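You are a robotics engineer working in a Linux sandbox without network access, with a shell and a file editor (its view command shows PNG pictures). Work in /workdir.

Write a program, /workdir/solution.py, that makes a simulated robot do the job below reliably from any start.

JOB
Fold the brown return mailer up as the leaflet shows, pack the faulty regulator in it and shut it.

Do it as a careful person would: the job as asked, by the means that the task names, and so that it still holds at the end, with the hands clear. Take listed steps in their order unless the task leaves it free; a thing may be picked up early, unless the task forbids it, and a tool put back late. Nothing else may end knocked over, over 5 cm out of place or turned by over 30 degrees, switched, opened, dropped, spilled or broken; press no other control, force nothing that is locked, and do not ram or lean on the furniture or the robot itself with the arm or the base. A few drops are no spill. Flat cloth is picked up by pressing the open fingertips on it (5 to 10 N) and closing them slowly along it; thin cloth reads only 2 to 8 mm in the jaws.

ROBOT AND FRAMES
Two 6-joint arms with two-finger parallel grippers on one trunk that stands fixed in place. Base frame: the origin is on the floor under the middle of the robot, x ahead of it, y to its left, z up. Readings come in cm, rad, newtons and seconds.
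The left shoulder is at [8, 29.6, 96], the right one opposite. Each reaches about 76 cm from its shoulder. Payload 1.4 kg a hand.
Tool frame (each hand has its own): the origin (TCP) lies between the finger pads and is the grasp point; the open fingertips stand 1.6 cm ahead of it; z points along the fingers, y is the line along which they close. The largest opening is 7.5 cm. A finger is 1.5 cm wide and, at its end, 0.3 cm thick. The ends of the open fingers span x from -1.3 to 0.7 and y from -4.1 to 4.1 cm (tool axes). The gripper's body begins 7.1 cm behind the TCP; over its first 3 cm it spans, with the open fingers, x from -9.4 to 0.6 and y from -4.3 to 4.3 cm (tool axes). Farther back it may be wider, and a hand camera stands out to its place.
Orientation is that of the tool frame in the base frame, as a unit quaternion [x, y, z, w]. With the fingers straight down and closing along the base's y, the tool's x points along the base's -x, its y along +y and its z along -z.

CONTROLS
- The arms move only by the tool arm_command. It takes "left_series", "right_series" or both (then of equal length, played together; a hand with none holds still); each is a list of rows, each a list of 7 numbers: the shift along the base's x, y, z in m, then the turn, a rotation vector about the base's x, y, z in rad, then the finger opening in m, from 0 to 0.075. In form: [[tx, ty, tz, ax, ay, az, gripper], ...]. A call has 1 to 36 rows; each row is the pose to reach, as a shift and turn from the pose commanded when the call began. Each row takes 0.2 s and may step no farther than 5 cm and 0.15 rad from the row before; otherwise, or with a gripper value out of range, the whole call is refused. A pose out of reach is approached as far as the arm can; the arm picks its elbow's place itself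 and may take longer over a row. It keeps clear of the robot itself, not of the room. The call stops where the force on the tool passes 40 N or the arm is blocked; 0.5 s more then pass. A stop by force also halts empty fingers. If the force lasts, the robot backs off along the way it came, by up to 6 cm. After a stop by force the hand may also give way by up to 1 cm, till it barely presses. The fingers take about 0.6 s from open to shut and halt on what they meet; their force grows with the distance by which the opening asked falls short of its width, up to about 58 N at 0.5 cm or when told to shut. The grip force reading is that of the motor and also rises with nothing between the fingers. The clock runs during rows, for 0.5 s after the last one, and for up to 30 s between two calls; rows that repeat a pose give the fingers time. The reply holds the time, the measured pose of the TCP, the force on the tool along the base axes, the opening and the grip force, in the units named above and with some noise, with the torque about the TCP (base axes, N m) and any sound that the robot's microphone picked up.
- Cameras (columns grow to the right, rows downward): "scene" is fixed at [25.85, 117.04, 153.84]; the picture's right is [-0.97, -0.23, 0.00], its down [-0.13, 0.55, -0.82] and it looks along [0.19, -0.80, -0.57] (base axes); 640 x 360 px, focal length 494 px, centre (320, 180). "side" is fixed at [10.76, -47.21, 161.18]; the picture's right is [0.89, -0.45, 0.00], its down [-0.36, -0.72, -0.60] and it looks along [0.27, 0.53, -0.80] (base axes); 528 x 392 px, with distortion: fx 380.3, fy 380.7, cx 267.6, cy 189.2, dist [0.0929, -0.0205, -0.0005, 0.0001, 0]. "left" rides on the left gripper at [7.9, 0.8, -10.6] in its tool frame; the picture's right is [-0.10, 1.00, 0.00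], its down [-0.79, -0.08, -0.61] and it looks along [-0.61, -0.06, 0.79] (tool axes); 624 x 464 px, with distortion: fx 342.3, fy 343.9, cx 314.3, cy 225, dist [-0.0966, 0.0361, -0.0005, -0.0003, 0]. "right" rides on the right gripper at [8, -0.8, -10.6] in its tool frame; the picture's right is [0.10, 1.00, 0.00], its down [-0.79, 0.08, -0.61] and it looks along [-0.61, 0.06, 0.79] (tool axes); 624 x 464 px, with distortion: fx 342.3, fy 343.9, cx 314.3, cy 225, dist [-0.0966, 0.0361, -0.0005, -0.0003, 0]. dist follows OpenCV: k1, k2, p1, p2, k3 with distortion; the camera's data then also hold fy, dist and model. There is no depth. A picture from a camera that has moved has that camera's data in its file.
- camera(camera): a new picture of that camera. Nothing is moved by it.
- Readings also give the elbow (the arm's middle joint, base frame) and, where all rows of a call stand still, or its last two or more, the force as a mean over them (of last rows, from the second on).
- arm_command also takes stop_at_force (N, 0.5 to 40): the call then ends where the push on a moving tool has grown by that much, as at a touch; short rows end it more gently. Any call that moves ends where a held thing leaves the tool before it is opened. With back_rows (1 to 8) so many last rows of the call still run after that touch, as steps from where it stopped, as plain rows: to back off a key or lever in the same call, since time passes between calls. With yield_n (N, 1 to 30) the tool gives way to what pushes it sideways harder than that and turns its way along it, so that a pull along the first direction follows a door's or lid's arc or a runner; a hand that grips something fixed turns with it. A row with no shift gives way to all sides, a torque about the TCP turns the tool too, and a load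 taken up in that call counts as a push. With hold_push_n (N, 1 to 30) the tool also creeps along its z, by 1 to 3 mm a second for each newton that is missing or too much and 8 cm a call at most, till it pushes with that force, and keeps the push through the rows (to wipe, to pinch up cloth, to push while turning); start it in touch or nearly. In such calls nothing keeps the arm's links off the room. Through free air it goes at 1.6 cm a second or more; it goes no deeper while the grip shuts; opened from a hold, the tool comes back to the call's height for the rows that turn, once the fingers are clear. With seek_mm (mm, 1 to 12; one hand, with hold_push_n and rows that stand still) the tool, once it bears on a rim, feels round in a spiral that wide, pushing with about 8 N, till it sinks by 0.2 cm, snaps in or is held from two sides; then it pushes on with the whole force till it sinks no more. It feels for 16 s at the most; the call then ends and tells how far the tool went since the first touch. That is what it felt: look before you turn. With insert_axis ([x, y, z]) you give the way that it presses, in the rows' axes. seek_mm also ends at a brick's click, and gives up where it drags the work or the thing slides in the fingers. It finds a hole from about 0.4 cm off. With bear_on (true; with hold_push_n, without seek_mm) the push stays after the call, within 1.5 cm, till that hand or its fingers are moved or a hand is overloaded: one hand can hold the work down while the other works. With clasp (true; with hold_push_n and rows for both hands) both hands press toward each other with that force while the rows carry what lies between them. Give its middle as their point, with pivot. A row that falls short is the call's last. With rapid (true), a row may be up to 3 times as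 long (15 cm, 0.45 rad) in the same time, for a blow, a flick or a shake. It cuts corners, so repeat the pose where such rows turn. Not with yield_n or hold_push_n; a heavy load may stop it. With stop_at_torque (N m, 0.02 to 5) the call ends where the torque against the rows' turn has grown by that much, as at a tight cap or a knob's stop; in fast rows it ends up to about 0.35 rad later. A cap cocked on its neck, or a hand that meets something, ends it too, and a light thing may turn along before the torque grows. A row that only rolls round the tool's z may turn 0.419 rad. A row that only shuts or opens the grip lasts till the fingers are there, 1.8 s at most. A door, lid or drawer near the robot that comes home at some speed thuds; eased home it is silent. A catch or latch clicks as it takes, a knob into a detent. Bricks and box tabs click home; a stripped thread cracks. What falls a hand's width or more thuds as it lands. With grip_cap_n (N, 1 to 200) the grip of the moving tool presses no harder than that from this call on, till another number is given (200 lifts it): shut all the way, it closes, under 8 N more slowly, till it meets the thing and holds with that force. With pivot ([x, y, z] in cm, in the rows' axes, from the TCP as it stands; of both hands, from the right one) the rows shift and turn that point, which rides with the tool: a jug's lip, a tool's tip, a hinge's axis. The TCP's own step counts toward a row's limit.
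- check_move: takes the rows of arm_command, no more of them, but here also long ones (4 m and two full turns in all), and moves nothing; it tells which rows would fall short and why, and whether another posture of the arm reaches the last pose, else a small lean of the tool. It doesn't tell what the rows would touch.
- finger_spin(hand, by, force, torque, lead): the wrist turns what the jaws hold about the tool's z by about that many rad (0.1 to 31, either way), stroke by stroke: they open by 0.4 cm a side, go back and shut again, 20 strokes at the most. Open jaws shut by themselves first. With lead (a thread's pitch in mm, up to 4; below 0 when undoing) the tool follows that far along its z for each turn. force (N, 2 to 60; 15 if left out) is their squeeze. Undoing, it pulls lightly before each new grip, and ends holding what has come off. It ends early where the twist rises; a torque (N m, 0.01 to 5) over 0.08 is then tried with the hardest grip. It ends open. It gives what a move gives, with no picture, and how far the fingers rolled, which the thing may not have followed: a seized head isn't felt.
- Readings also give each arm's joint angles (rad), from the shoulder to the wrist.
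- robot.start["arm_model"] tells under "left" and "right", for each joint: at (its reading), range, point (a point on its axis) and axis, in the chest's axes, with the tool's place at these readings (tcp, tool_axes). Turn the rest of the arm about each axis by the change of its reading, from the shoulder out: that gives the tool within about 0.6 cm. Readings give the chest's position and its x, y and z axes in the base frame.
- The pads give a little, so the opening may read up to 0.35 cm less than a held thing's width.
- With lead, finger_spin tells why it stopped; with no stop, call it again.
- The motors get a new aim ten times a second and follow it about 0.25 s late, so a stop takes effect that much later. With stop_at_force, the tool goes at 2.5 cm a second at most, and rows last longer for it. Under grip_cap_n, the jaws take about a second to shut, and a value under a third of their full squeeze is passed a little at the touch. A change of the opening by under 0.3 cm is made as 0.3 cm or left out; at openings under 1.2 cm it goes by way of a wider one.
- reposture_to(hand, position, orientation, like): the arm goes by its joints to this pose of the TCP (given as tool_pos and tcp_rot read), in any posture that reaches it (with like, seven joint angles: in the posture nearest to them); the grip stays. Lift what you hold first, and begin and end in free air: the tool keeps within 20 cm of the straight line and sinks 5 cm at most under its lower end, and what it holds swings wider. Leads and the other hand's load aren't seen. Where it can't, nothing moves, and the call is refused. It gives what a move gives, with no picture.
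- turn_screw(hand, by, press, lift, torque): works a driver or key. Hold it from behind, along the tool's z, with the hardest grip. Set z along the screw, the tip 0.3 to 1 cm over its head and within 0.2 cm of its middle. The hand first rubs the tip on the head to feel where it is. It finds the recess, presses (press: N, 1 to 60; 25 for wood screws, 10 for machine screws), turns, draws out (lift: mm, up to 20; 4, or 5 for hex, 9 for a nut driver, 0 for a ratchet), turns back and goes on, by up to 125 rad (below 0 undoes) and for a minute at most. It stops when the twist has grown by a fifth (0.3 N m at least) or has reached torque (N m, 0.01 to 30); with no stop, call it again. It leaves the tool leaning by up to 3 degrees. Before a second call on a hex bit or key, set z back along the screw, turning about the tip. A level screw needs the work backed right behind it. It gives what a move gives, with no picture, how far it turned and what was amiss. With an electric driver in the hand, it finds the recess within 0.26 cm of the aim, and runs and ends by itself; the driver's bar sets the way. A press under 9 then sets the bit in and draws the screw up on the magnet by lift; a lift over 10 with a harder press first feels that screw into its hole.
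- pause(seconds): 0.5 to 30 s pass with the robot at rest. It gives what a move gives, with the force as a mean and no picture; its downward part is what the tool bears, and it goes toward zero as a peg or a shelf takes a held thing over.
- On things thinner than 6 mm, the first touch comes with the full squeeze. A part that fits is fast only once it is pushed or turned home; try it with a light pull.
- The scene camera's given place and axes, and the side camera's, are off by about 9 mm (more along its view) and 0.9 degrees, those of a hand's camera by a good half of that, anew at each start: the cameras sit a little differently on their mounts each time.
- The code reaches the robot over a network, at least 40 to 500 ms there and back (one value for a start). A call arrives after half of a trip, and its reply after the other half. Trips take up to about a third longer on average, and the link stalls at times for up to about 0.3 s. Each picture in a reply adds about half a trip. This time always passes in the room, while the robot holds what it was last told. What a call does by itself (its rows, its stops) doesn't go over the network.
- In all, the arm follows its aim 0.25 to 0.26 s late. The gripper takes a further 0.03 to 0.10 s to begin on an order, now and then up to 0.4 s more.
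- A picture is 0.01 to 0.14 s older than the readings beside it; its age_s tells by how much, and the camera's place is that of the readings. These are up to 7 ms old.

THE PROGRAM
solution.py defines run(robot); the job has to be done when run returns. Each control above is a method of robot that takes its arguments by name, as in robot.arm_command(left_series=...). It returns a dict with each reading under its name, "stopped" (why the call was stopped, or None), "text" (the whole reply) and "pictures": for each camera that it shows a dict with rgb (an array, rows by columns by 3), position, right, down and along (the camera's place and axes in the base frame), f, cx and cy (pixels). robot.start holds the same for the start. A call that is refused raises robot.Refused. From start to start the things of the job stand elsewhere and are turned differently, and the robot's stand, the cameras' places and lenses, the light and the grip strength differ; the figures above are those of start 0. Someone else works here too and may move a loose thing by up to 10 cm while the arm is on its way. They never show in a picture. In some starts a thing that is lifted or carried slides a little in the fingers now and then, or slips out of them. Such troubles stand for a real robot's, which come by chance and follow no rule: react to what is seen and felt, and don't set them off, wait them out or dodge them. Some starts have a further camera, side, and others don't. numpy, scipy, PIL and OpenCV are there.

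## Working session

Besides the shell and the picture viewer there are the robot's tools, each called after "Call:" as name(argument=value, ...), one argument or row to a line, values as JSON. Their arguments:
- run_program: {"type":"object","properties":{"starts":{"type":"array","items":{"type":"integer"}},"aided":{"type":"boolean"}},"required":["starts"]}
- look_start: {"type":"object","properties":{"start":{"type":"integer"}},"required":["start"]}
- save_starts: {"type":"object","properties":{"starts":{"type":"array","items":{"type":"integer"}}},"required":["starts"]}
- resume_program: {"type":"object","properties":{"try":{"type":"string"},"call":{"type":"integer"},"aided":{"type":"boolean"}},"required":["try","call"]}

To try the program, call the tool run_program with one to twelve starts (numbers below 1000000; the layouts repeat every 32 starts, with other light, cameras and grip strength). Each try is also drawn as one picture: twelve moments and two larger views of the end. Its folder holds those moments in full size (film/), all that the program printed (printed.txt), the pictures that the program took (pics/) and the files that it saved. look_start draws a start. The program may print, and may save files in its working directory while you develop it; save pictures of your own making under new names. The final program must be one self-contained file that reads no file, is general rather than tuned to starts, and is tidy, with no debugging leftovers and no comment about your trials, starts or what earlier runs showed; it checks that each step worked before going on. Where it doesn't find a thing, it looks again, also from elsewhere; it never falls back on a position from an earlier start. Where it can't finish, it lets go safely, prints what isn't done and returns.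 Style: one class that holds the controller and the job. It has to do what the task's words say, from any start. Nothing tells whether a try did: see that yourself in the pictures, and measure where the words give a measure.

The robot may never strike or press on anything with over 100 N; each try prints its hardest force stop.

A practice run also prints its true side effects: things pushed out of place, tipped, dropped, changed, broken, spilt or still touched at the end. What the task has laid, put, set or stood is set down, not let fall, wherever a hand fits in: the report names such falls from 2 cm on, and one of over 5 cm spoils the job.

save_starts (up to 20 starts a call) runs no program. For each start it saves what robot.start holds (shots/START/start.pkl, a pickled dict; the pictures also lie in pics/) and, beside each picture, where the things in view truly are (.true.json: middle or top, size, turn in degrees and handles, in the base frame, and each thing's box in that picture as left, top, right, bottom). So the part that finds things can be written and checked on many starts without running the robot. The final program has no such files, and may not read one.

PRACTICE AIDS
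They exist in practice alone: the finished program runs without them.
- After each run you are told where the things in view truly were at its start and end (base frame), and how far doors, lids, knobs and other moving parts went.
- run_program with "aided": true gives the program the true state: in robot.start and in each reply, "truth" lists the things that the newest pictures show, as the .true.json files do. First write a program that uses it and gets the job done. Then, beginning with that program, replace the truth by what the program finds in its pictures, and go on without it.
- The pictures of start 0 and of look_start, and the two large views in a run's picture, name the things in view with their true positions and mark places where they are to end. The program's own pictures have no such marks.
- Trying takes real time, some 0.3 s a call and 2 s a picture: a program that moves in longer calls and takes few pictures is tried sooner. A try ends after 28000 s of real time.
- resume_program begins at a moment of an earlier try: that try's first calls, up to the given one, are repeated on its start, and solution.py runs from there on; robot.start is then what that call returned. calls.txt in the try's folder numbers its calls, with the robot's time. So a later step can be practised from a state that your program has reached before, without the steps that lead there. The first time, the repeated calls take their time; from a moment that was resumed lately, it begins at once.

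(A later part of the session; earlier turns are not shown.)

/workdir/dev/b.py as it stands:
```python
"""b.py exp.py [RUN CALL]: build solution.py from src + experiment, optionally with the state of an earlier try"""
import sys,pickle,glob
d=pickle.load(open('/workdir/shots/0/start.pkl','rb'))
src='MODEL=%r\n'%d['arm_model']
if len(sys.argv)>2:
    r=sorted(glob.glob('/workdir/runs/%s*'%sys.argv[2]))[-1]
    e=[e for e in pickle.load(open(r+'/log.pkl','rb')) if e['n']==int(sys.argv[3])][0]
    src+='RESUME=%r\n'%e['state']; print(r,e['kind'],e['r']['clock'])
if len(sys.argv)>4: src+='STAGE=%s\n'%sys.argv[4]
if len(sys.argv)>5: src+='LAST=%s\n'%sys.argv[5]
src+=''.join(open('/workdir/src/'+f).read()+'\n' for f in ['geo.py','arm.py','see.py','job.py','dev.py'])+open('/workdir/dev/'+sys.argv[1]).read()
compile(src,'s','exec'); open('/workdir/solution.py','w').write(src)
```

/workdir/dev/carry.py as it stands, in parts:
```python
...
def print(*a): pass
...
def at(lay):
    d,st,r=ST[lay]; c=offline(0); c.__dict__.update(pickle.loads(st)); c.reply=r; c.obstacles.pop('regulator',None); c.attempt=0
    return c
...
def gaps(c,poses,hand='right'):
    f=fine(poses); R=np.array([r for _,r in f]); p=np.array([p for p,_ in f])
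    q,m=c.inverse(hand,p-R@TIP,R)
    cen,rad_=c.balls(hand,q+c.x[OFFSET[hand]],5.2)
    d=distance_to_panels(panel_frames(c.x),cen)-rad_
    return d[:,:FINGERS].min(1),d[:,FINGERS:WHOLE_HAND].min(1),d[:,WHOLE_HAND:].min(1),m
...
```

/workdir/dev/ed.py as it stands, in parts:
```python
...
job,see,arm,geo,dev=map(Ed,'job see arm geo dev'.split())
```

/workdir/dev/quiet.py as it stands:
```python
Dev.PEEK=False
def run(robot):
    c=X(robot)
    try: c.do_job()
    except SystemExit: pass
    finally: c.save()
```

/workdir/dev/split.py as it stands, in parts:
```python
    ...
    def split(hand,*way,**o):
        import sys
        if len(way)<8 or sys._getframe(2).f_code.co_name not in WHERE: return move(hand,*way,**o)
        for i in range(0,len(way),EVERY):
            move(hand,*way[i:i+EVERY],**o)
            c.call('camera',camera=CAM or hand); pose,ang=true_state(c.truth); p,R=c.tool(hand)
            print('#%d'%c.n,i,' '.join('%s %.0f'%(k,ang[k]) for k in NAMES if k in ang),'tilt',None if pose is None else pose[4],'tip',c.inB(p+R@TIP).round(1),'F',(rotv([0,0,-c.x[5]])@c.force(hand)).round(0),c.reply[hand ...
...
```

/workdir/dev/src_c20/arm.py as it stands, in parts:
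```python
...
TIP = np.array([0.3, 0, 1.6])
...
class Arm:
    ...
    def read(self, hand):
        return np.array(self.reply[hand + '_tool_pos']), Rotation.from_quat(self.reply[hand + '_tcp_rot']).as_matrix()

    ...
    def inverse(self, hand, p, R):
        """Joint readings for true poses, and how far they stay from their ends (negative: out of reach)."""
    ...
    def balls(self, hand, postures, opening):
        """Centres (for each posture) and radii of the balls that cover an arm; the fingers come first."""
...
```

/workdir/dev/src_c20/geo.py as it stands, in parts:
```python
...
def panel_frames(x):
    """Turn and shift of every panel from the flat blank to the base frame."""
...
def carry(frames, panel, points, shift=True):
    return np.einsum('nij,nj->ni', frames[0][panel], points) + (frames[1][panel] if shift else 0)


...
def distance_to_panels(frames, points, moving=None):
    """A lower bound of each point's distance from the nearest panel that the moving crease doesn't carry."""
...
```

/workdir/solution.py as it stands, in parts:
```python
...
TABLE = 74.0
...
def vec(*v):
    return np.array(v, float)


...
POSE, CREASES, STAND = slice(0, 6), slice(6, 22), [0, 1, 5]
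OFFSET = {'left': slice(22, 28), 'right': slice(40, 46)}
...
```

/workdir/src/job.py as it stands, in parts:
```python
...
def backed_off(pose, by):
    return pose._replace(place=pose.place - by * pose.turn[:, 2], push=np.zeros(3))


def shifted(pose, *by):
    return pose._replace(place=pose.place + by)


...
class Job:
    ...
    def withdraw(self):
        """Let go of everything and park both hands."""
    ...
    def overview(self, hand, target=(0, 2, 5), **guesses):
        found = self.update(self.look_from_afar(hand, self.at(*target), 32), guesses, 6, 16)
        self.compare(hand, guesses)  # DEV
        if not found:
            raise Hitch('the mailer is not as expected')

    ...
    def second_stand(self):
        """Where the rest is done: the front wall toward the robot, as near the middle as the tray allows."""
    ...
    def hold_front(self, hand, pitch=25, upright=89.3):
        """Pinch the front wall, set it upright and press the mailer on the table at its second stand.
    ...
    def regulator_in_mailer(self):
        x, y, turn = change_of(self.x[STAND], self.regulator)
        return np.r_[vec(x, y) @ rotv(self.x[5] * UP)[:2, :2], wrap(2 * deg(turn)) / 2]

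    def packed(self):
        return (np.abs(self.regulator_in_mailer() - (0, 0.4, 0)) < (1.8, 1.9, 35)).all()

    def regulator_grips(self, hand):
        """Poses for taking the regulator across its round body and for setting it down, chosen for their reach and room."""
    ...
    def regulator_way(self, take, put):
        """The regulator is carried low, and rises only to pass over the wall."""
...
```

```bash
cd /workdir; grep -n "hold_front(" src/job.py | cut -c1-160; sed -n 224,254p src/job.py; sed -n 792,880p src/job.py | cut -c1-190; grep -n "self.tray\b" src/*.py | head -20 | cut -c1-140
```

```text
519:    def hold_front(self, hand, pitch=25, upright=89.3):
570:        self.hold_front(other_hand(hand))
637:        self.hold_front(holder, 35)
810:        self.hold_front(other_hand(hand), 45)
832:        self.hold_front(other_hand(hand), 35)
860:        self.hold_front(other_hand(hand), 35)
    def approach(self, hand, make, moving=None, pinch=False, **options):
        """Go to the first of the poses and look, again if the mailer has moved; give the commands for the rest."""
        for _ in range(3):
            stand = self.x[STAND]
            self.travel(hand, self.plan(hand, self.placed(make()), moving, pinch)[0], **options)
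            self.look(hand)
            if self.off(stand) < 1.5:
                return self.plan(hand, self.placed(make()), moving, pinch)[1:]
            self.loosen(STAND, vec(1.5, 1.5, rad(4)))
        raise Hitch('the mailer keeps moving')

    def park(self, hand):
        place, heading = (vec(30, 48, 96), 30) if hand == 'left' else (vec(30, -42, 97), -15)
        if np.linalg.norm(self.read(hand)[0] - place) > 4:
            self.travel(hand, (place, down(heading, 15), None))

    def lift_off(self, hand, by=7):
        """Take a pressing hand off the card, opening it so that nothing clings to the fingertips."""
        (p, R), opening = self.read(hand), max(self.opening[hand], 2)
        self.move(hand, (p + 0.3 * UP, R, None), *[(p + 1.6 * UP, R, opening)] * 3, (p + 1.6 * UP - by * R[:, 2], R, opening), step=1.5)

    def release(self, hand):
        """Open the fingers a little and draw them back, if they are at the work."""
        (p, R), width = self.read(hand), self.reply[hand + '_width']
        if self.clearance(hand, self.joints(hand)[None], width)[0] < 2:
            opening = min(max(width + 1.5, 3.2), 7.5)
            self.move(hand, (p, R, None), *[(p, R, opening)] * 3, (p - 8 * R[:, 2], R, opening), step=2, grip_cap_n=200)
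        if hand == self.holder:
            self.holder = None
            self.look(hand, front=90 if any(map(self.locked, SIDE)) else 62)

    def fold_tuck(self, side='R', turned=84):
        """Turn the flap in a pinch as far as the wrist goes, then press it on with the outer finger."""
        hand, s, peak = WORKER[side], SIDE[side], 122 + 4 * self.attempt

        def grip(*where):
            return self.flap_grip(side, 'tuck', (4.5, 24.7), 80, *where)

        def press(a, opening=3.2, force=0.0):
            R, t = self.panel('tuck', tuck=a)
            return Pose(R @ (s * 5.5, 24.8, -CARD / 2) + t, grip(turned).turn, opening, vec(0.7, -s * opening / 2, 0.6), force * R[:, 2])

        def poses():
            rest = min(self.angle('tuck'), turned)
            way = [grip(rest, out, opening) for out, opening in ((8, 4), (4, 4), (0, 4), (0, 0), (0, 0), (0, 0))]
            way += [grip(a)._replace(push=vec(0, 2, -2)) for a in np.linspace(rest + 8, turned, 8)]
            way += [press(turned + 2 * opening, opening, 8) for opening in np.linspace(1.2, 3.2, 5)]
            way += [press(a, force=8) for a in np.linspace(turned + 12, peak, 6)]
            return way + [press(108, force=5), press(90, force=3), press(60), backed_off(press(60), 6)]
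        self.hold_front(other_hand(hand), 45)
        way = self.approach(hand, poses, 'lid', True)
        self.move(hand, *way[:5], step=2)
        self.check_pinch(hand)
        self.move(hand, *way[5:-4], step=2)
        self.insist(hand, *self.placed([press(peak)]))
        self.wait(8)
        self.peek(hand)  # DEV
        self.move(hand, *way[-4:], step=2)
        self.overview(hand, (0, 3, 12), tuck=68, lid=self.angle('lid'))

    def start_wing(self, side, peak=72):
        hand, name = WORKER[side], 'wing' + side

        def grip(*where):
            return self.flap_grip(side, name, (10.0, 16.6), 60, *where)

        def poses():
            rest = max(self.angle(name), 15)
            way = [grip(rest, out, opening) for out, opening in ((8, 4.5), (4, 4.5), (0, 4.5), (0, 0), (0, 0), (0, 0))]
            way += [grip(a) for a in np.r_[np.linspace(rest, peak, 8), np.linspace(peak, 42, 5)]]
            return way + [grip(42, 0, 3)] * 3 + [grip(42, 6, 3)]
        self.hold_front(other_hand(hand), 35)
        way = self.approach(hand, poses, 'lid', True)
        self.move(hand, *way[:5], step=2)
        self.check_pinch(hand)
        self.move(hand, *way[5:-9], step=2)
        self.wait(10)
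        self.move(hand, *way[-9:], step=2)
        self.look(hand, **{name: 40}, lid=self.angle('lid'))

    def fold_wing(self, side):
        """Slide the open fingers over wing and lid from the side, so that one finger backs the lid."""
        hand, s, name, peak = WORKER[side], SIDE[side], 'wing' + side, 154 + 3 * self.attempt
        turn = down(90 + s * 90, 70)

        def pose(a, behind=0.0, slack=0.0, force=0.0):
            R, t = self.panel(name, **{name: a})
            lid, origin = self.panel('lid')
            place = R @ (s * np.interp(a, [55, 85, 95, 125], [11.7, 11.1, 11.1, 11.7]), 16.0, -CARD / 2 - behind) + t
            opening = min((place - origin) @ lid[:, 2] + CARD / 2 + slack, 7.5)
            return Pose(place, turn, opening, vec(0.3, s * opening / 2, 1.6), force * R[:, 2] * (1, a < 90, 1))

        def poses():
            rest = self.angle(name)
            begin, end = pose(rest, 0.8, 2.5), pose(75, 0, 1.5)
            way = [backed_off(begin, 5), begin]
            way += [pose(a, 0, np.interp(a, [45, 90, 105, 135], [2, 1.2, 1.1, 0]), np.interp(a - rest, [0, 35], [2, 6]))
                    for a in np.linspace(rest, peak, 24)]
            return way + [pose(130, 0, 0.4), pose(105, 0, 1), end, backed_off(end, 6)]
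        self.hold_front(other_hand(hand), 35)
        way = self.approach(hand, poses, 'lid')
        self.move(hand, *way[:-4])
        self.wait(10)
        self.peek(hand)  # DEV
        self.move(hand, *way[-4:])
        self.overview(hand, (s * 6, 3, 10), **{name: 90}, lid=self.angle('lid'))

    def back_stop(self, side):
        """Set the fingers on the table against the back wall, to keep the mailer from sliding."""
        hand, s = WORKER[side], SIDE[side]
        touch = Pose(vec(s * 5.5, 5.6, 0), down(90 + s * 5, 3, s * 48), push=-4 * UP)
        away, against = (shifted(touch, 0, *by)._replace(push=0 * UP) for by in ((2, 1), (0, 0.8)))
        way = self.approach(hand, lambda: [backed_off(away, 8), away, against, touch, touch, touch._replace(push=-22 * UP)], 'back')
        self.move(hand, *way, step=1)

    def reopen_lid(self, side):
        """Push the tuck of a lid that hangs half shut in by its edge, which curls the one and raises the other."""
        hand, s = WORKER[side], SIDE[side]

        def pose(lid, tuck, ahead=0.0):
src/job.py:151:        self.tray = self.regulator
src/job.py:152:        corners = stood(self.tray, TRAY_HALF * lattice([-1, 1], [-1, 1]))
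src/job.py:259:        beyond = np.abs((places - self.tray[:2]) @ rotv(self.tray[2] * UP)[:2, :2]) - TRAY_HALF
src/job.py:725:            self.tray = self.regulator
src/see.py:47:        self.tray, self.regulator, self.fixed = None, None, []
src/see.py:81:        return bare if self.tray is None else bare & (np.linalg.norm(spot - self.tray[:2], axis=1) > 12)
src/see.py:372:        if self.tray is None and self.edge_votes.max() > 5:
```

```bash
cd /workdir; python3 - <<'E'
exec(open('/workdir/dev/ed.py').read())
job("""        y = np.arange(11, 30)
        x = np.maximum(""","""        y = np.arange(17 if self.cramped else 11, 30)
        x = np.maximum(""")
job("""[shifted(put, 17, -1, 3.1), shifted(over, 17, 0, 0), over]""","""[shifted(put, 21, -1, 3.1), shifted(over, 17, 0, 0), over]""")
job("""            self.tray = self.regulator
        if not self.packed():
""","""            self.tray = self.regulator
            self.make_room(hand)
        if not self.packed():
""")
job("""    def slide_off_rim(self, hand):""","""    def make_room(self, hand):
        \"\"\"If the hand would graze the lid's wing in taking the regulator, the mailer is set farther to the left.\"\"\"
        take = self.regulator_grips(hand)[0]
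        places = np.array([backed_off(take, by).place - take.turn @ TIP for by in (0, 4, 8)])
        centres, radii = self.balls(hand, self.inverse(hand, places, np.array([take.turn] * 3))[0] + self.x[OFFSET[hand]], 7.5)
        self.cramped = (distance_to_panels(panel_frames(self.x), centres) - radii).min() < 3
        print('   gap to lid %.1f' % (distance_to_panels(panel_frames(self.x), centres) - radii).min())  # DEV
        if self.cramped and self.second_stand()[1] > self.x[1] + 2.4:
            self.hold_front(hand)
            self.withdraw()
            self.overview(hand)

    def slide_off_rim(self, hand):""")
see("self.tray, self.regulator, self.fixed = None, None, []","self.tray, self.regulator, self.fixed, self.cramped = None, None, [], False")
E
sed -n 36,50p src/see.py | cut -c1-160
cat > /tmp/t3.py <<'E'
exec(open('/workdir/dev/carry.py').read().split("if __name__")[0])
for lay in range(32):
    c=at(lay); moved=[]
    def hf(h): c.x[STAND]=c.second_stand(); moved.append(1)
    c.hold_front=hf; c.withdraw=lambda:None; c.overview=lambda h:None
    c.obstacles['regulator'] = vec(*c.regulator[:2] - 4, TABLE), vec(*c.regulator[:2] + 4, TABLE + 3.8)
    c.make_room('right')
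    take,put=c.regulator_grips('right'); way=c.regulator_way(take,put); way[0]=backed_off(take,8)
    g=gaps(c,way); d=np.min(g[:3],0)
    P('%2d y%4.1f'%(lay,c.x[1]),c.cramped,'MOVED' if moved else '     ','reg %4.1f %4.1f'%tuple(c.regulator_in_mailer()[:2]),' '.join('%4.1f'%d[i*8:i*8+8].min() for i in range(0,7))+' m%.2f'%g[3].min())
E
python3 /tmp/t3.py
```

```text
class See:
    def start_estimate(self):
        self.x = np.zeros(STATES)
        spread = np.full(STATES, rad(0.1))
        self.x[2], spread[:3] = TABLE + CARD / 2, 0.05
        for hand in HANDS:
            spread[OFFSET[hand]], spread[PLAY[hand]] = rad(np.array([.6, .6, .8, 2, 2, 2])), PLAY_SIZE
            spread[MOUNT[hand]] = [.3, .3, .3, .008, .008, .008]
        self.P, self.before = np.diag(spread ** 2), self.x.copy()
        self.seen_from = {hand: self.joints(hand) for hand in HANDS}
        self.edge, self.edge_votes, self.tints = 22.0, np.zeros(len(EDGE_PLACES)), {}
        self.tray, self.regulator, self.fixed, self.cramped = None, None, [], False

    def expect(self, index, value, spread):
        """Forget what was known of these states and take a new guess."""
 0 y17.0 True MOVED reg 27.3  5.4  9.7  9.7  7.9  5.7  0.8  0.7 -0.1 m0.94
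 1 y10.6 False       reg 37.1  3.7 20.1 19.8 10.3  5.9  0.2  0.2 -0.0 m0.92
 2 y11.7 False       reg 29.7  0.2 15.5 14.8  9.3  6.0  0.6  0.5 -0.1 m0.89
 3 y11.6 False       reg 31.4 11.1 15.5 15.0  9.1  5.9  0.8  0.7 -0.1 m0.83
 4 y10.9 False       reg 32.7 -9.4 20.7 19.9  9.7  6.0  1.1  1.1 -0.1 m0.59
 5 y11.7 False       reg 27.7  5.1  7.8  7.9  7.6  5.9  1.0  0.9 -0.1 m0.87
 6 y11.2 False       reg 32.9 -2.9 17.6 17.2  9.6  5.9  0.5  0.5 -0.1 m0.52
 7 y17.0 True MOVED reg 33.1  7.1  5.7  8.0  8.0  5.9  0.9  0.8 -0.1 m0.55
 8 y 9.9 False       reg 40.8 11.3 24.7 24.3 10.3  6.0  0.6  0.5 -0.1 m0.87
 9 y11.2 False       reg 43.7 -8.4 28.9 28.9  9.4  4.5  0.2 -0.1  0.3 m0.55
10 y17.0 True MOVED reg 32.5  5.5  4.6  7.6  7.5  5.9  0.7  0.6 -0.1 m0.48
11 y11.2 False       reg 28.5  3.6 13.1 12.5  9.0  5.9  1.2  1.1 -0.1 m0.94
12 y11.5 False       reg 25.3  7.0  7.3  7.2  6.4  6.0  1.0  1.0 -0.2 m0.94
13 y10.9 False       reg 21.9 -0.6  7.6  7.0  7.0  5.9  0.5  0.4 -0.1 m0.36
14 y11.2 False       reg 35.4 -5.4 23.2 22.6 10.1  5.9  0.9  0.8 -0.0 m0.71
15 y16.5 True       reg 22.9  7.0  2.0  2.5  3.1  5.5  0.5  0.5 -0.1 m0.86
16 y12.1 False       reg 30.2  3.3 12.9 12.8  9.4  5.9  0.5  0.4 -0.0 m0.79
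17 y11.5 False       reg 47.7  6.1 29.9 29.9 10.8  5.8  0.4  0.4 -0.1 m0.87
18 y13.7 False       reg 29.4  9.5 13.9 13.3  8.9  6.0  1.1  1.0 -0.1 m0.78
19 y11.3 False       reg 38.4  8.5  4.4  9.5  9.3  5.9  0.8  0.7 -0.1 m0.35
20 y17.0 True MOVED reg 33.0 15.2  4.3  7.4  7.4  4.8  0.3  0.1  0.0 m0.41
21 y11.4 False       reg 38.8  1.1 19.7 20.6 10.2  5.9  0.6  0.5 -0.2 m0.66
22 y11.1 False       reg 34.4 -3.7 20.1 19.5  9.8  6.0  0.8  0.8 -0.1 m0.46
23 y17.0 True MOVED reg 26.8 13.3  4.0  4.2  4.2  3.9  0.9  0.6  0.3 m0.21
24 y11.5 False       reg 36.1  5.7  8.0 10.5  9.4  5.8  0.5  0.4 -0.1 m0.71
25 y13.6 False       reg 29.5 10.5 14.0 13.4  8.8  6.0  0.8  0.8 -0.2 m0.90
26 y11.0 False       reg 31.3  9.7  8.1  9.3  8.0  5.7  0.9  0.8 -0.1 m0.91
27 y11.2 False       reg 24.8  8.2  6.3  6.5  5.9  5.9  0.9  0.9 -0.1 m0.97
28 y10.9 False       reg 39.0  3.8 21.7 21.5 10.4  5.8  0.5  0.4 -0.2 m0.71
29 y11.5 False       reg 36.9 -3.6 24.1 23.5 10.2  5.9  0.8  0.7 -0.2 m0.63
30 y10.8 False       reg 23.8 12.1  8.5  8.1  6.4  5.8  0.7  0.6 -0.1 m0.94
31 y10.8 False       reg 37.6 -8.2 14.6 16.3  9.8  6.0  0.8  0.7 -0.1 m0.48
```

```bash
cd /workdir; python3 dev/b.py quiet.py
```

```text
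(no output)
```

Call:
run_program(
  starts=[215,212,202,199,192,183],
  aided=true,
)

```text
start 215: the program ran to its end; ended at 1181 s after 417 calls; force stops 0; side effects: none; picture: runs/176_start215/film.png
truly, at the start (base frame, cm): brown return mailer middle [49.2, 24.4, 74.1], turned -77.0 degrees; faulty regulator middle [58.2, -8.5, 76.0], turned -45.0 degrees; brown return mailer inside top [49.6, 24.5, 74.3], turned -77.0 degrees; brown return mailer left front ear middle [38.7, 33.8, 74.1], turned to -0.0 degrees (shut 90.0, open 0.0); brown return mailer front wall middle [41.1, 22.6, 74.1], turned to 0.0 degrees (shut 90.0, open 0.0); brown return mailer left outer wall middle [46.5, 36.1, 74.1], turned to -0.0 degrees (shut 90.0, open 0.0); brown return mailer left wall top middle [45.8, 39.0, 74.1], turned to 0.0 degrees (shut 90.0, open 0.0); brown return mailer left inner wall middle [45.2, 41.9, 74.1], turned to 0.0 degrees (shut 90.0, open 0.0); brown return mailer right front ear middle [43.8, 11.4, 74.1], turned to -0.0 degrees (shut 90.0, open 0.0); brown return mailer left back ear middle [54.6, 37.4, 74.1], turned to 0.0 degrees (shut 90.0, open 0.0); brown return mailer back wall middle [57.3, 26.3, 74.1], turned to -0.0 degrees (shut 90.0, open 0.0); brown return mailer right outer wall middle [51.8, 12.7, 74.1], turned to -0.0 degrees (shut 90.0, open 0.0); brown return mailer right wall top middle [52.5, 9.8, 74.1], turned to 0.0 degrees (shut 90.0, open 0.0); brown return mailer right back ear middle [59.7, 15.1, 74.1], turned to 0.0 degrees (shut 90.0, open 0.0); brown return mailer right inner wall middle [53.2, 7.0, 74.1], turned to 0.0 degrees (shut 90.0, open 0.0); brown return mailer left lid wing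 middle [63.1, 38.0, 74.1], turned to 0.0 degrees (shut 90.0, open 0.0)
truly, at the end (base frame, cm): brown return mailer middle [40.5, 16.4, 74.1], turned -88.0 degrees; faulty regulator middle [40.9, 17.2, 75.9], turned 72.0 degrees; brown return mailer inside top [40.9, 16.4, 74.3], turned -88.0 degrees; brown return mailer left wall top middle [40.2, 25.4, 79.4], turned to 92.7 degrees (shut 90.0, open 0.0); brown return mailer left front ear middle [37.0, 25.3, 76.7], turned to 89.5 degrees (shut 90.0, open 0.0); brown return mailer left outer wall middle [40.2, 25.7, 76.8], turned to 89.5 degrees (shut 90.0, open 0.0); brown return mailer left inner wall middle [40.2, 25.0, 76.8], turned to 86.5 degrees (shut 90.0, open 0.0); brown return mailer left lid wing middle [40.2, 24.4, 77.3], turned to 93.6 degrees (shut 90.0, open 0.0); brown return mailer left back ear middle [43.3, 25.5, 76.6], turned to 89.5 degrees (shut 90.0, open 0.0); brown return mailer lid middle [40.5, 16.4, 79.2], turned to 91.0 degrees (shut 90.0, open 0.0); brown return mailer front wall middle [34.8, 16.2, 76.8], turned to 89.1 degrees (shut 90.0, open 0.0); brown return mailer tuck flap middle [35.1, 16.2, 76.7], turned to 88.5 degrees (shut 90.0, open 0.0); brown return mailer back wall middle [46.0, 16.5, 76.8], turned to 91.4 degrees (shut 90.0, open 0.0); brown return mailer right wall top middle [40.8, 7.3, 79.5], turned to 89.6 degrees (shut 90.0, open 0.0); brown return mailer right lid wing middle [40.7, 8.3, 77.3], turned to 93.4 degrees (shut 90.0, open 0.0)
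truly, parts that move: brown return mailer left front ear turns from 90 (shut) to 0 (open) degrees: -0 at the start, -0 to 167.5 on the way, 89.5 at the end; brown return mailer front wall turns from 90 (shut) to 0 (open) degrees: 0 at the start, 0 to 96.8 on the way, 89.1 at the end; brown return mailer left outer wall turns from 90 (shut) to 0 (open) degrees: -0 at the start, -0.1 to 90.5 on the way, 89.5 at the end; brown return mailer left wall top turns from 90 (shut) to 0 (open) degrees: 0 at the start, 0 to 98.8 on the way, 92.7 at the end; brown return mailer left inner wall turns from 90 (shut) to 0 (open) degrees: 0 at the start, 0 to 102.4 on the way, 86.5 at the end; brown return mailer right front ear turns from 90 (shut) to 0 (open) degrees: -0 at the start, -0 to 154.9 on the way, 89.5 at the end; brown return mailer left back ear turns from 90 (shut) to 0 (open) degrees: 0 at the start, -51.5 to 148.4 on the way, 89.5 at the end; brown return mailer back wall turns from 90 (shut) to 0 (open) degrees: -0 at the start, -0.1 to 152.6 on the way, 91.4 at the end
20 417 The regulator is packed and the mailer is shut.

start 212: the program ran to its end; ended at 1163 s after 429 calls; force stops 0; side effects: none; picture: runs/176_start212/film.png
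truly, at the start (base frame, cm): brown return mailer middle [46.5, 22.1, 74.1], turned -34.0 degrees; faulty regulator middle [60.0, -11.6, 76.0], turned 126.0 degrees; brown return mailer inside top [46.7, 22.5, 74.3], turned -34.0 degrees; brown return mailer left front ear middle [32.4, 21.9, 74.1], turned to -0.0 degrees (shut 90.0, open 0.0); brown return mailer left wall top middle [34.1, 30.6, 74.1], turned to -0.0 degrees (shut 90.0, open 0.0); brown return mailer left inner wall middle [31.7, 32.2, 74.1], turned to -0.0 degrees (shut 90.0, open 0.0); brown return mailer left outer wall middle [36.6, 28.9, 74.1], turned to -0.0 degrees (shut 90.0, open 0.0); brown return mailer left back ear middle [41.6, 35.3, 74.1], turned to 0.0 degrees (shut 90.0, open 0.0); brown return mailer front wall middle [41.8, 15.3, 74.1], turned to 0.0 degrees (shut 90.0, open 0.0); brown return mailer back wall middle [51.2, 29.0, 74.1], turned to -0.0 degrees (shut 90.0, open 0.0); brown return mailer left lid wing middle [47.5, 41.5, 74.1], turned to 0.0 degrees (shut 90.0, open 0.0); brown return mailer right front ear middle [51.3, 8.9, 74.1], turned to -0.0 degrees (shut 90.0, open 0.0); brown return mailer lid middle [55.8, 35.7, 74.1], turned to -0.0 degrees (shut 90.0, open 0.0); brown return mailer right outer wall middle [56.4, 15.3, 74.1], turned to -0.0 degrees (shut 90.0, open 0.0); brown return mailer right back ear middle [60.6, 22.4, 74.1], turned to 0.0 degrees (shut 90.0, open 0.0); brown return mailer right wall top middle [58.8, 13.7, 74.1], turned to 0.0 degrees (shut 90.0, open 0.0)
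truly, at the end (base frame, cm): brown return mailer middle [39.5, 17.6, 74.1], turned -87.0 degrees; faulty regulator middle [39.6, 17.7, 75.9], turned -104.0 degrees; brown return mailer inside top [39.9, 17.6, 74.3], turned -87.0 degrees; brown return mailer left wall top middle [39.0, 26.6, 79.5], turned to 85.9 degrees (shut 90.0, open 0.0); brown return mailer left front ear middle [35.8, 26.4, 76.7], turned to 89.5 degrees (shut 90.0, open 0.0); brown return mailer left outer wall middle [39.0, 26.9, 76.8], turned to 89.5 degrees (shut 90.0, open 0.0); brown return mailer left inner wall middle [39.0, 26.2, 76.9], turned to 93.3 degrees (shut 90.0, open 0.0); brown return mailer left lid wing middle [39.1, 25.8, 77.3], turned to 88.8 degrees (shut 90.0, open 0.0); brown return mailer left back ear middle [42.1, 26.7, 76.6], turned to 89.5 degrees (shut 90.0, open 0.0); brown return mailer lid middle [39.5, 17.6, 79.2], turned to 91.5 degrees (shut 90.0, open 0.0); brown return mailer front wall middle [33.8, 17.3, 76.8], turned to 89.4 degrees (shut 90.0, open 0.0); brown return mailer tuck flap middle [34.1, 17.3, 76.7], turned to 88.0 degrees (shut 90.0, open 0.0); brown return mailer back wall middle [45.1, 17.9, 76.8], turned to 90.9 degrees (shut 90.0, open 0.0); brown return mailer right wall top middle [39.9, 8.6, 79.4], turned to 92.1 degrees (shut 90.0, open 0.0); brown return mailer right lid wing middle [39.9, 9.5, 77.3], turned to 93.0 degrees (shut 90.0, open 0.0); brown return mailer right front ear middle [36.7, 8.4, 76.7], turned to 89.5 degrees (shut 90.0, open 0.0)
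truly, parts that move: brown return mailer left front ear turns from 90 (shut) to 0 (open) degrees: -0 at the start, -0 to 162.4 on the way, 89.5 at the end; brown return mailer left wall top turns from 90 (shut) to 0 (open) degrees: -0 at the start, -0 to 98.3 on the way, 85.9 at the end; brown return mailer left inner wall turns from 90 (shut) to 0 (open) degrees: -0 at the start, -0 to 110.9 on the way, 93.3 at the end; brown return mailer left outer wall turns from 90 (shut) to 0 (open) degrees: -0 at the start, -0.2 to 90.5 on the way, 89.5 at the end; brown return mailer left back ear turns from 90 (shut) to 0 (open) degrees: 0 at the start, -59.5 to 146.3 on the way, 89.5 at the end; brown return mailer front wall turns from 90 (shut) to 0 (open) degrees: 0 at the start, 0 to 91.1 on the way, 89.4 at the end; brown return mailer back wall turns from 90 (shut) to 0 (open) degrees: -0 at the start, -0.1 to 154.9 on the way, 90.9 at the end; brown return mailer left lid wing turns from 90 (shut) to 0 (open) degrees: 0 at the start, 0 to 157.6 on the way, 88.8 at the end
20 429 The regulator is packed and the mailer is shut.

start 202: the program ran to its end; ended at 1164 s after 402 calls; force stops 0; side effects: none; picture: runs/176_start202/film.png
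truly, at the start (base frame, cm): brown return mailer middle [33.7, 23.0, 74.1], turned -105.0 degrees; faulty regulator middle [50.1, -14.2, 76.0], turned 149.0 degrees; brown return mailer inside top [34.1, 22.9, 74.3], turned -105.0 degrees; brown return mailer left outer wall middle [36.7, 34.6, 74.1], turned to -0.0 degrees (shut 90.0, open 0.0); brown return mailer front wall middle [25.7, 25.1, 74.1], turned to 0.0 degrees (shut 90.0, open 0.0); brown return mailer back wall middle [41.7, 20.8, 74.1], turned to -0.0 degrees (shut 90.0, open 0.0); brown return mailer left front ear middle [28.7, 36.1, 74.1], turned to -0.0 degrees (shut 90.0, open 0.0); brown return mailer left wall top middle [37.5, 37.5, 74.1], turned to 0.0 degrees (shut 90.0, open 0.0); brown return mailer left back ear middle [44.5, 32.0, 74.1], turned to 0.0 degrees (shut 90.0, open 0.0); brown return mailer left inner wall middle [38.2, 40.3, 74.1], turned to 0.0 degrees (shut 90.0, open 0.0); brown return mailer right outer wall middle [30.6, 11.4, 74.1], turned to -0.0 degrees (shut 90.0, open 0.0); brown return mailer lid middle [49.6, 18.8, 74.1], turned to -0.0 degrees (shut 90.0, open 0.0); brown return mailer right front ear middle [22.9, 13.9, 74.1], turned to -0.0 degrees (shut 90.0, open 0.0); brown return mailer right back ear middle [38.7, 9.8, 74.1], turned to 0.0 degrees (shut 90.0, open 0.0); brown return mailer left lid wing middle [52.3, 28.5, 74.1], turned to 0.0 degrees (shut 90.0, open 0.0); brown return mailer right wall top middle [29.9, 8.5, 74.1], turned to 0.0 degrees (shut 90.0, open 0.0)
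truly, at the end (base frame, cm): brown return mailer middle [40.0, 12.8, 74.1], turned -89.0 degrees; faulty regulator middle [40.3, 11.2, 75.9], turned -88.0 degrees; brown return mailer inside top [40.4, 12.8, 74.3], turned -89.0 degrees; brown return mailer left wall top middle [39.8, 21.9, 79.4], turned to 92.2 degrees (shut 90.0, open 0.0); brown return mailer left front ear middle [36.6, 21.8, 76.7], turned to 89.5 degrees (shut 90.0, open 0.0); brown return mailer left outer wall middle [39.8, 22.2, 76.8], turned to 89.5 degrees (shut 90.0, open 0.0); brown return mailer left inner wall middle [39.8, 21.5, 76.8], turned to 87.1 degrees (shut 90.0, open 0.0); brown return mailer left lid wing middle [39.8, 21.1, 77.3], turned to 88.9 degrees (shut 90.0, open 0.0); brown return mailer left back ear middle [42.9, 21.9, 76.6], turned to 89.5 degrees (shut 90.0, open 0.0); brown return mailer lid middle [40.0, 12.8, 79.2], turned to 91.0 degrees (shut 90.0, open 0.0); brown return mailer front wall middle [34.3, 12.7, 76.8], turned to 89.1 degrees (shut 90.0, open 0.0); brown return mailer tuck flap middle [34.6, 12.7, 76.7], turned to 88.5 degrees (shut 90.0, open 0.0); regulator tray middle [50.4, -14.4, 74.7], turned 149.0 degrees; brown return mailer back wall middle [45.6, 12.9, 76.8], turned to 91.4 degrees (shut 90.0, open 0.0)
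truly, parts that move: brown return mailer left outer wall turns from 90 (shut) to 0 (open) degrees: -0 at the start, -0 to 90.5 on the way, 89.5 at the end; brown return mailer front wall turns from 90 (shut) to 0 (open) degrees: 0 at the start, 0 to 100.4 on the way, 89.1 at the end; brown return mailer back wall turns from 90 (shut) to 0 (open) degrees: -0 at the start, -0.1 to 152 on the way, 91.4 at the end; brown return mailer left front ear turns from 90 (shut) to 0 (open) degrees: -0 at the start, -0 to 167.4 on the way, 89.5 at the end; brown return mailer left wall top turns from 90 (shut) to 0 (open) degrees: 0 at the start, 0 to 98.8 on the way, 92.2 at the end; brown return mailer left back ear turns from 90 (shut) to 0 (open) degrees: 0 at the start, -49.4 to 143.5 on the way, 89.5 at the end; brown return mailer left inner wall turns from 90 (shut) to 0 (open) degrees: 0 at the start, 0 to 110.3 on the way, 87.1 at the end; brown return mailer right outer wall turns from 90 (shut) to 0 (open) degrees: -0 at the start, -0 to 90.5 on the way, 89.5 at the end
20 402 The regulator is packed and the mailer is shut.

start 199: the program ran to its end; ended at 1093 s after 405 calls; force stops 0; side effects: none; picture: runs/176_start199/film.png
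truly, at the start (base frame, cm): brown return mailer middle [46.5, 20.9, 74.1], turned -17.0 degrees; faulty regulator middle [52.2, -13.7, 76.0], turned 155.0 degrees; brown return mailer inside top [46.7, 21.3, 74.3], turned -17.0 degrees; brown return mailer left wall top middle [32.2, 25.4, 74.1], turned to -0.0 degrees (shut 90.0, open 0.0); brown return mailer left outer wall middle [35.1, 24.5, 74.1], turned to -0.0 degrees (shut 90.0, open 0.0); brown return mailer left inner wall middle [29.4, 26.3, 74.1], turned to 0.0 degrees (shut 90.0, open 0.0); brown return mailer left front ear middle [33.2, 16.6, 74.1], turned to -0.0 degrees (shut 90.0, open 0.0); brown return mailer left back ear middle [38.1, 32.2, 74.1], turned to 0.0 degrees (shut 90.0, open 0.0); brown return mailer front wall middle [44.1, 13.0, 74.1], turned to 0.0 degrees (shut 90.0, open 0.0); brown return mailer back wall middle [49.0, 28.9, 74.1], turned to -0.0 degrees (shut 90.0, open 0.0); brown return mailer left lid wing middle [41.9, 39.8, 74.1], turned to 0.0 degrees (shut 90.0, open 0.0); brown return mailer lid middle [51.5, 36.6, 74.1], turned to -0.0 degrees (shut 90.0, open 0.0); brown return mailer right outer wall middle [58.0, 17.3, 74.1], turned to -0.0 degrees (shut 90.0, open 0.0); brown return mailer right front ear middle [55.0, 9.7, 74.1], turned to -0.0 degrees (shut 90.0, open 0.0); brown return mailer right back ear middle [59.9, 25.3, 74.1], turned to 0.0 degrees (shut 90.0, open 0.0); brown return mailer right wall top middle [60.8, 16.4, 74.1], turned to 0.0 degrees (shut 90.0, open 0.0)
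truly, at the end (base frame, cm): brown return mailer middle [39.0, 17.6, 74.1], turned -84.0 degrees; faulty regulator middle [40.0, 17.3, 75.9], turned -83.0 degrees; brown return mailer inside top [39.4, 17.6, 74.3], turned -84.0 degrees; brown return mailer left wall top middle [38.1, 26.5, 79.4], turned to 92.0 degrees (shut 90.0, open 0.0); brown return mailer left front ear middle [34.9, 26.2, 76.7], turned to 89.5 degrees (shut 90.0, open 0.0); brown return mailer left outer wall middle [38.0, 26.9, 76.8], turned to 89.5 degrees (shut 90.0, open 0.0); brown return mailer left inner wall middle [38.1, 26.2, 76.8], turned to 87.3 degrees (shut 90.0, open 0.0); brown return mailer left lid wing middle [38.1, 25.7, 77.3], turned to 91.9 degrees (shut 90.0, open 0.0); brown return mailer left back ear middle [41.2, 26.9, 76.6], turned to 89.5 degrees (shut 90.0, open 0.0); brown return mailer lid middle [39.1, 17.6, 79.2], turned to 91.0 degrees (shut 90.0, open 0.0); brown return mailer front wall middle [33.4, 17.0, 76.8], turned to 89.0 degrees (shut 90.0, open 0.0); brown return mailer tuck flap middle [33.7, 17.0, 76.7], turned to 88.5 degrees (shut 90.0, open 0.0); brown return mailer back wall middle [44.6, 18.2, 76.8], turned to 91.4 degrees (shut 90.0, open 0.0); regulator tray middle [52.6, -13.9, 74.7], turned 155.0 degrees; brown return mailer right wall top middle [40.0, 8.6, 79.4], turned to 92.4 degrees (shut 90.0, open 0.0); brown return mailer right lid wing middle [39.9, 9.5, 77.3], turned to 92.3 degrees (shut 90.0, open 0.0)
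truly, parts that move: brown return mailer left wall top turns from 90 (shut) to 0 (open) degrees: -0 at the start, -0 to 98.3 on the way, 92 at the end; brown return mailer left outer wall turns from 90 (shut) to 0 (open) degrees: -0 at the start, -0 to 90.5 on the way, 89.5 at the end; brown return mailer left inner wall turns from 90 (shut) to 0 (open) degrees: 0 at the start, 0 to 110.4 on the way, 87.3 at the end; brown return mailer left front ear turns from 90 (shut) to 0 (open) degrees: -0 at the start, -0 to 160.5 on the way, 89.5 at the end; brown return mailer left back ear turns from 90 (shut) to 0 (open) degrees: 0 at the start, -51.1 to 149.9 on the way, 89.5 at the end; brown return mailer front wall turns from 90 (shut) to 0 (open) degrees: 0 at the start, 0 to 97.4 on the way, 89 at the end; brown return mailer back wall turns from 90 (shut) to 0 (open) degrees: -0 at the start, -0 to 152.4 on the way, 91.4 at the end; brown return mailer left lid wing turns from 90 (shut) to 0 (open) degrees: 0 at the start, 0 to 154.2 on the way, 91.9 at the end
20 405 The regulator is packed and the mailer is shut.

start 192: the program ran to its end; ended at 1054 s after 389 calls; force stops 0; side effects: none; picture: runs/176_start192/film.png
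truly, at the start (base frame, cm): brown return mailer middle [43.1, 24.0, 74.1], turned 34.0 degrees; faulty regulator middle [49.6, -11.9, 76.0], turned -152.0 degrees; brown return mailer inside top [42.8, 24.4, 74.3], turned 34.0 degrees; brown return mailer left back ear middle [29.0, 24.3, 74.1], turned to 0.0 degrees (shut 90.0, open 0.0); brown return mailer left outer wall middle [33.1, 17.3, 74.1], turned to -0.0 degrees (shut 90.0, open 0.0); brown return mailer left wall top middle [30.7, 15.6, 74.1], turned to 0.0 degrees (shut 90.0, open 0.0); brown return mailer back wall middle [38.4, 30.9, 74.1], turned to -0.0 degrees (shut 90.0, open 0.0); brown return mailer left inner wall middle [28.2, 13.9, 74.1], turned to 0.0 degrees (shut 90.0, open 0.0); brown return mailer left lid wing middle [25.4, 32.0, 74.1], turned to 0.0 degrees (shut 90.0, open 0.0); brown return mailer lid middle [33.8, 37.6, 74.1], turned to -0.0 degrees (shut 90.0, open 0.0); brown return mailer left front ear middle [38.2, 10.8, 74.1], turned to -0.0 degrees (shut 90.0, open 0.0); brown return mailer front wall middle [47.7, 17.2, 74.1], turned to 0.0 degrees (shut 90.0, open 0.0); brown return mailer tuck flap middle [29.4, 44.0, 74.1], turned to -0.0 degrees (shut 90.0, open 0.0); brown return mailer right back ear middle [47.9, 37.2, 74.1], turned to 0.0 degrees (shut 90.0, open 0.0); brown return mailer right outer wall middle [53.0, 30.8, 74.1], turned to -0.0 degrees (shut 90.0, open 0.0); brown return mailer right lid wing middle [42.1, 43.4, 74.1], turned to 0.0 degrees (shut 90.0, open 0.0)
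truly, at the end (base frame, cm): brown return mailer middle [40.1, 15.4, 74.1], turned -88.0 degrees; faulty regulator middle [41.0, 14.3, 75.9], turned -90.0 degrees; brown return mailer inside top [40.5, 15.4, 74.3], turned -88.0 degrees; brown return mailer left wall top middle [39.8, 24.4, 79.4], turned to 92.2 degrees (shut 90.0, open 0.0); brown return mailer left front ear middle [36.6, 24.3, 76.7], turned to 89.5 degrees (shut 90.0, open 0.0); brown return mailer left outer wall middle [39.8, 24.8, 76.8], turned to 89.5 degrees (shut 90.0, open 0.0); brown return mailer left inner wall middle [39.8, 24.1, 76.8], turned to 87.0 degrees (shut 90.0, open 0.0); brown return mailer left lid wing middle [39.8, 23.5, 77.3], turned to 93.6 degrees (shut 90.0, open 0.0); brown return mailer left back ear middle [42.9, 24.5, 76.6], turned to 89.5 degrees (shut 90.0, open 0.0); brown return mailer lid middle [40.1, 15.4, 79.2], turned to 91.0 degrees (shut 90.0, open 0.0); brown return mailer front wall middle [34.4, 15.3, 76.8], turned to 89.1 degrees (shut 90.0, open 0.0); brown return mailer tuck flap middle [34.7, 15.3, 76.7], turned to 88.5 degrees (shut 90.0, open 0.0); brown return mailer back wall middle [45.6, 15.6, 76.8], turned to 91.4 degrees (shut 90.0, open 0.0); regulator tray middle [49.9, -11.7, 74.7], turned -152.0 degrees; brown return mailer right wall top middle [40.3, 6.4, 79.4], turned to 92.2 degrees (shut 90.0, open 0.0); brown return mailer right lid wing middle [40.3, 7.3, 77.3], turned to 91.5 degrees (shut 90.0, open 0.0)
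truly, parts that move: brown return mailer left back ear turns from 90 (shut) to 0 (open) degrees: 0 at the start, -50.2 to 150.7 on the way, 89.5 at the end; brown return mailer left outer wall turns from 90 (shut) to 0 (open) degrees: -0 at the start, -0.1 to 90.5 on the way, 89.5 at the end; brown return mailer left wall top turns from 90 (shut) to 0 (open) degrees: 0 at the start, 0 to 99.1 on the way, 92.2 at the end; brown return mailer back wall turns from 90 (shut) to 0 (open) degrees: -0 at the start, -0.1 to 152.2 on the way, 91.4 at the end; brown return mailer left inner wall turns from 90 (shut) to 0 (open) degrees: 0 at the start, 0 to 107.7 on the way, 87 at the end; brown return mailer left lid wing turns from 90 (shut) to 0 (open) degrees: 0 at the start, 0 to 157.2 on the way, 93.6 at the end; brown return mailer lid turns from 90 (shut) to 0 (open) degrees: -0 at the start, -7.6 to 91 on the way, 91 at the end; brown return mailer left front ear turns from 90 (shut) to 0 (open) degrees: -0 at the start, -0 to 166.6 on the way, 89.5 at the end
20 389 The regulator is packed and the mailer is shut.

start 183: the program ran to its end; ended at 1196 s after 428 calls; force stops 0; side effects: none; picture: runs/176_start183/film.png
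truly, at the start (base frame, cm): brown return mailer middle [49.2, 24.4, 74.1], turned -77.0 degrees; faulty regulator middle [58.2, -8.5, 76.0], turned -45.0 degrees; brown return mailer inside top [49.6, 24.5, 74.3], turned -77.0 degrees; brown return mailer left front ear middle [38.7, 33.8, 74.1], turned to -0.0 degrees (shut 90.0, open 0.0); brown return mailer front wall middle [41.1, 22.6, 74.1], turned to 0.0 degrees (shut 90.0, open 0.0); brown return mailer left outer wall middle [46.5, 36.1, 74.1], turned to -0.0 degrees (shut 90.0, open 0.0); brown return mailer left wall top middle [45.8, 39.0, 74.1], turned to 0.0 degrees (shut 90.0, open 0.0); brown return mailer left inner wall middle [45.2, 41.9, 74.1], turned to 0.0 degrees (shut 90.0, open 0.0); brown return mailer right front ear middle [43.8, 11.4, 74.1], turned to -0.0 degrees (shut 90.0, open 0.0); brown return mailer left back ear middle [54.6, 37.4, 74.1], turned to 0.0 degrees (shut 90.0, open 0.0); brown return mailer right outer wall middle [51.8, 12.7, 74.1], turned to -0.0 degrees (shut 90.0, open 0.0); brown return mailer back wall middle [57.3, 26.3, 74.1], turned to -0.0 degrees (shut 90.0, open 0.0); brown return mailer right wall top middle [52.5, 9.8, 74.1], turned to 0.0 degrees (shut 90.0, open 0.0); brown return mailer right inner wall middle [53.2, 7.0, 74.1], turned to 0.0 degrees (shut 90.0, open 0.0); brown return mailer right back ear middle [59.7, 15.1, 74.1], turned to 0.0 degrees (shut 90.0, open 0.0); brown return mailer left lid wing middle [63.1, 38.0, 74.1], turned to 0.0 degrees (shut 90.0, open 0.0)
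truly, at the end (base frame, cm): brown return mailer middle [41.3, 16.6, 74.1], turned -86.0 degrees; faulty regulator middle [41.8, 17.4, 75.9], turned 73.0 degrees; brown return mailer inside top [41.7, 16.7, 74.3], turned -86.0 degrees; brown return mailer left wall top middle [40.8, 25.7, 79.4], turned to 91.3 degrees (shut 90.0, open 0.0); brown return mailer left front ear middle [37.6, 25.4, 76.7], turned to 89.5 degrees (shut 90.0, open 0.0); brown return mailer left outer wall middle [40.8, 26.0, 76.8], turned to 89.5 degrees (shut 90.0, open 0.0); brown return mailer left inner wall middle [40.8, 25.3, 76.8], turned to 87.9 degrees (shut 90.0, open 0.0); brown return mailer left lid wing middle [40.8, 24.8, 77.3], turned to 90.9 degrees (shut 90.0, open 0.0); brown return mailer left back ear middle [43.9, 25.8, 76.6], turned to 89.5 degrees (shut 90.0, open 0.0); brown return mailer lid middle [41.4, 16.7, 79.2], turned to 91.1 degrees (shut 90.0, open 0.0); brown return mailer front wall middle [35.7, 16.3, 76.8], turned to 89.1 degrees (shut 90.0, open 0.0); brown return mailer tuck flap middle [36.0, 16.3, 76.7], turned to 88.5 degrees (shut 90.0, open 0.0); brown return mailer back wall middle [46.9, 17.0, 76.8], turned to 91.3 degrees (shut 90.0, open 0.0); brown return mailer right lid wing middle [41.8, 8.6, 77.3], turned to 93.8 degrees (shut 90.0, open 0.0); brown return mailer right wall top middle [41.9, 7.6, 79.4], turned to 92.1 degrees (shut 90.0, open 0.0)
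truly, parts that move: brown return mailer left front ear turns from 90 (shut) to 0 (open) degrees: -0 at the start, -0 to 167.3 on the way, 89.5 at the end; brown return mailer front wall turns from 90 (shut) to 0 (open) degrees: 0 at the start, 0 to 93.8 on the way, 89.1 at the end; brown return mailer left outer wall turns from 90 (shut) to 0 (open) degrees: -0 at the start, -0.1 to 90.5 on the way, 89.5 at the end; brown return mailer left wall top turns from 90 (shut) to 0 (open) degrees: 0 at the start, 0 to 98.6 on the way, 91.3 at the end; brown return mailer left inner wall turns from 90 (shut) to 0 (open) degrees: 0 at the start, 0 to 108.9 on the way, 87.9 at the end; brown return mailer right front ear turns from 90 (shut) to 0 (open) degrees: -0 at the start, -0 to 152.9 on the way, 89.5 at the end; brown return mailer left back ear turns from 90 (shut) to 0 (open) degrees: 0 at the start, -52.8 to 150.3 on the way, 89.5 at the end; brown return mailer right outer wall turns from 90 (shut) to 0 (open) degrees: -0 at the start, -0 to 90.4 on the way, 89.5 at the end
20 428 The regulator is packed and the mailer is shut.
```

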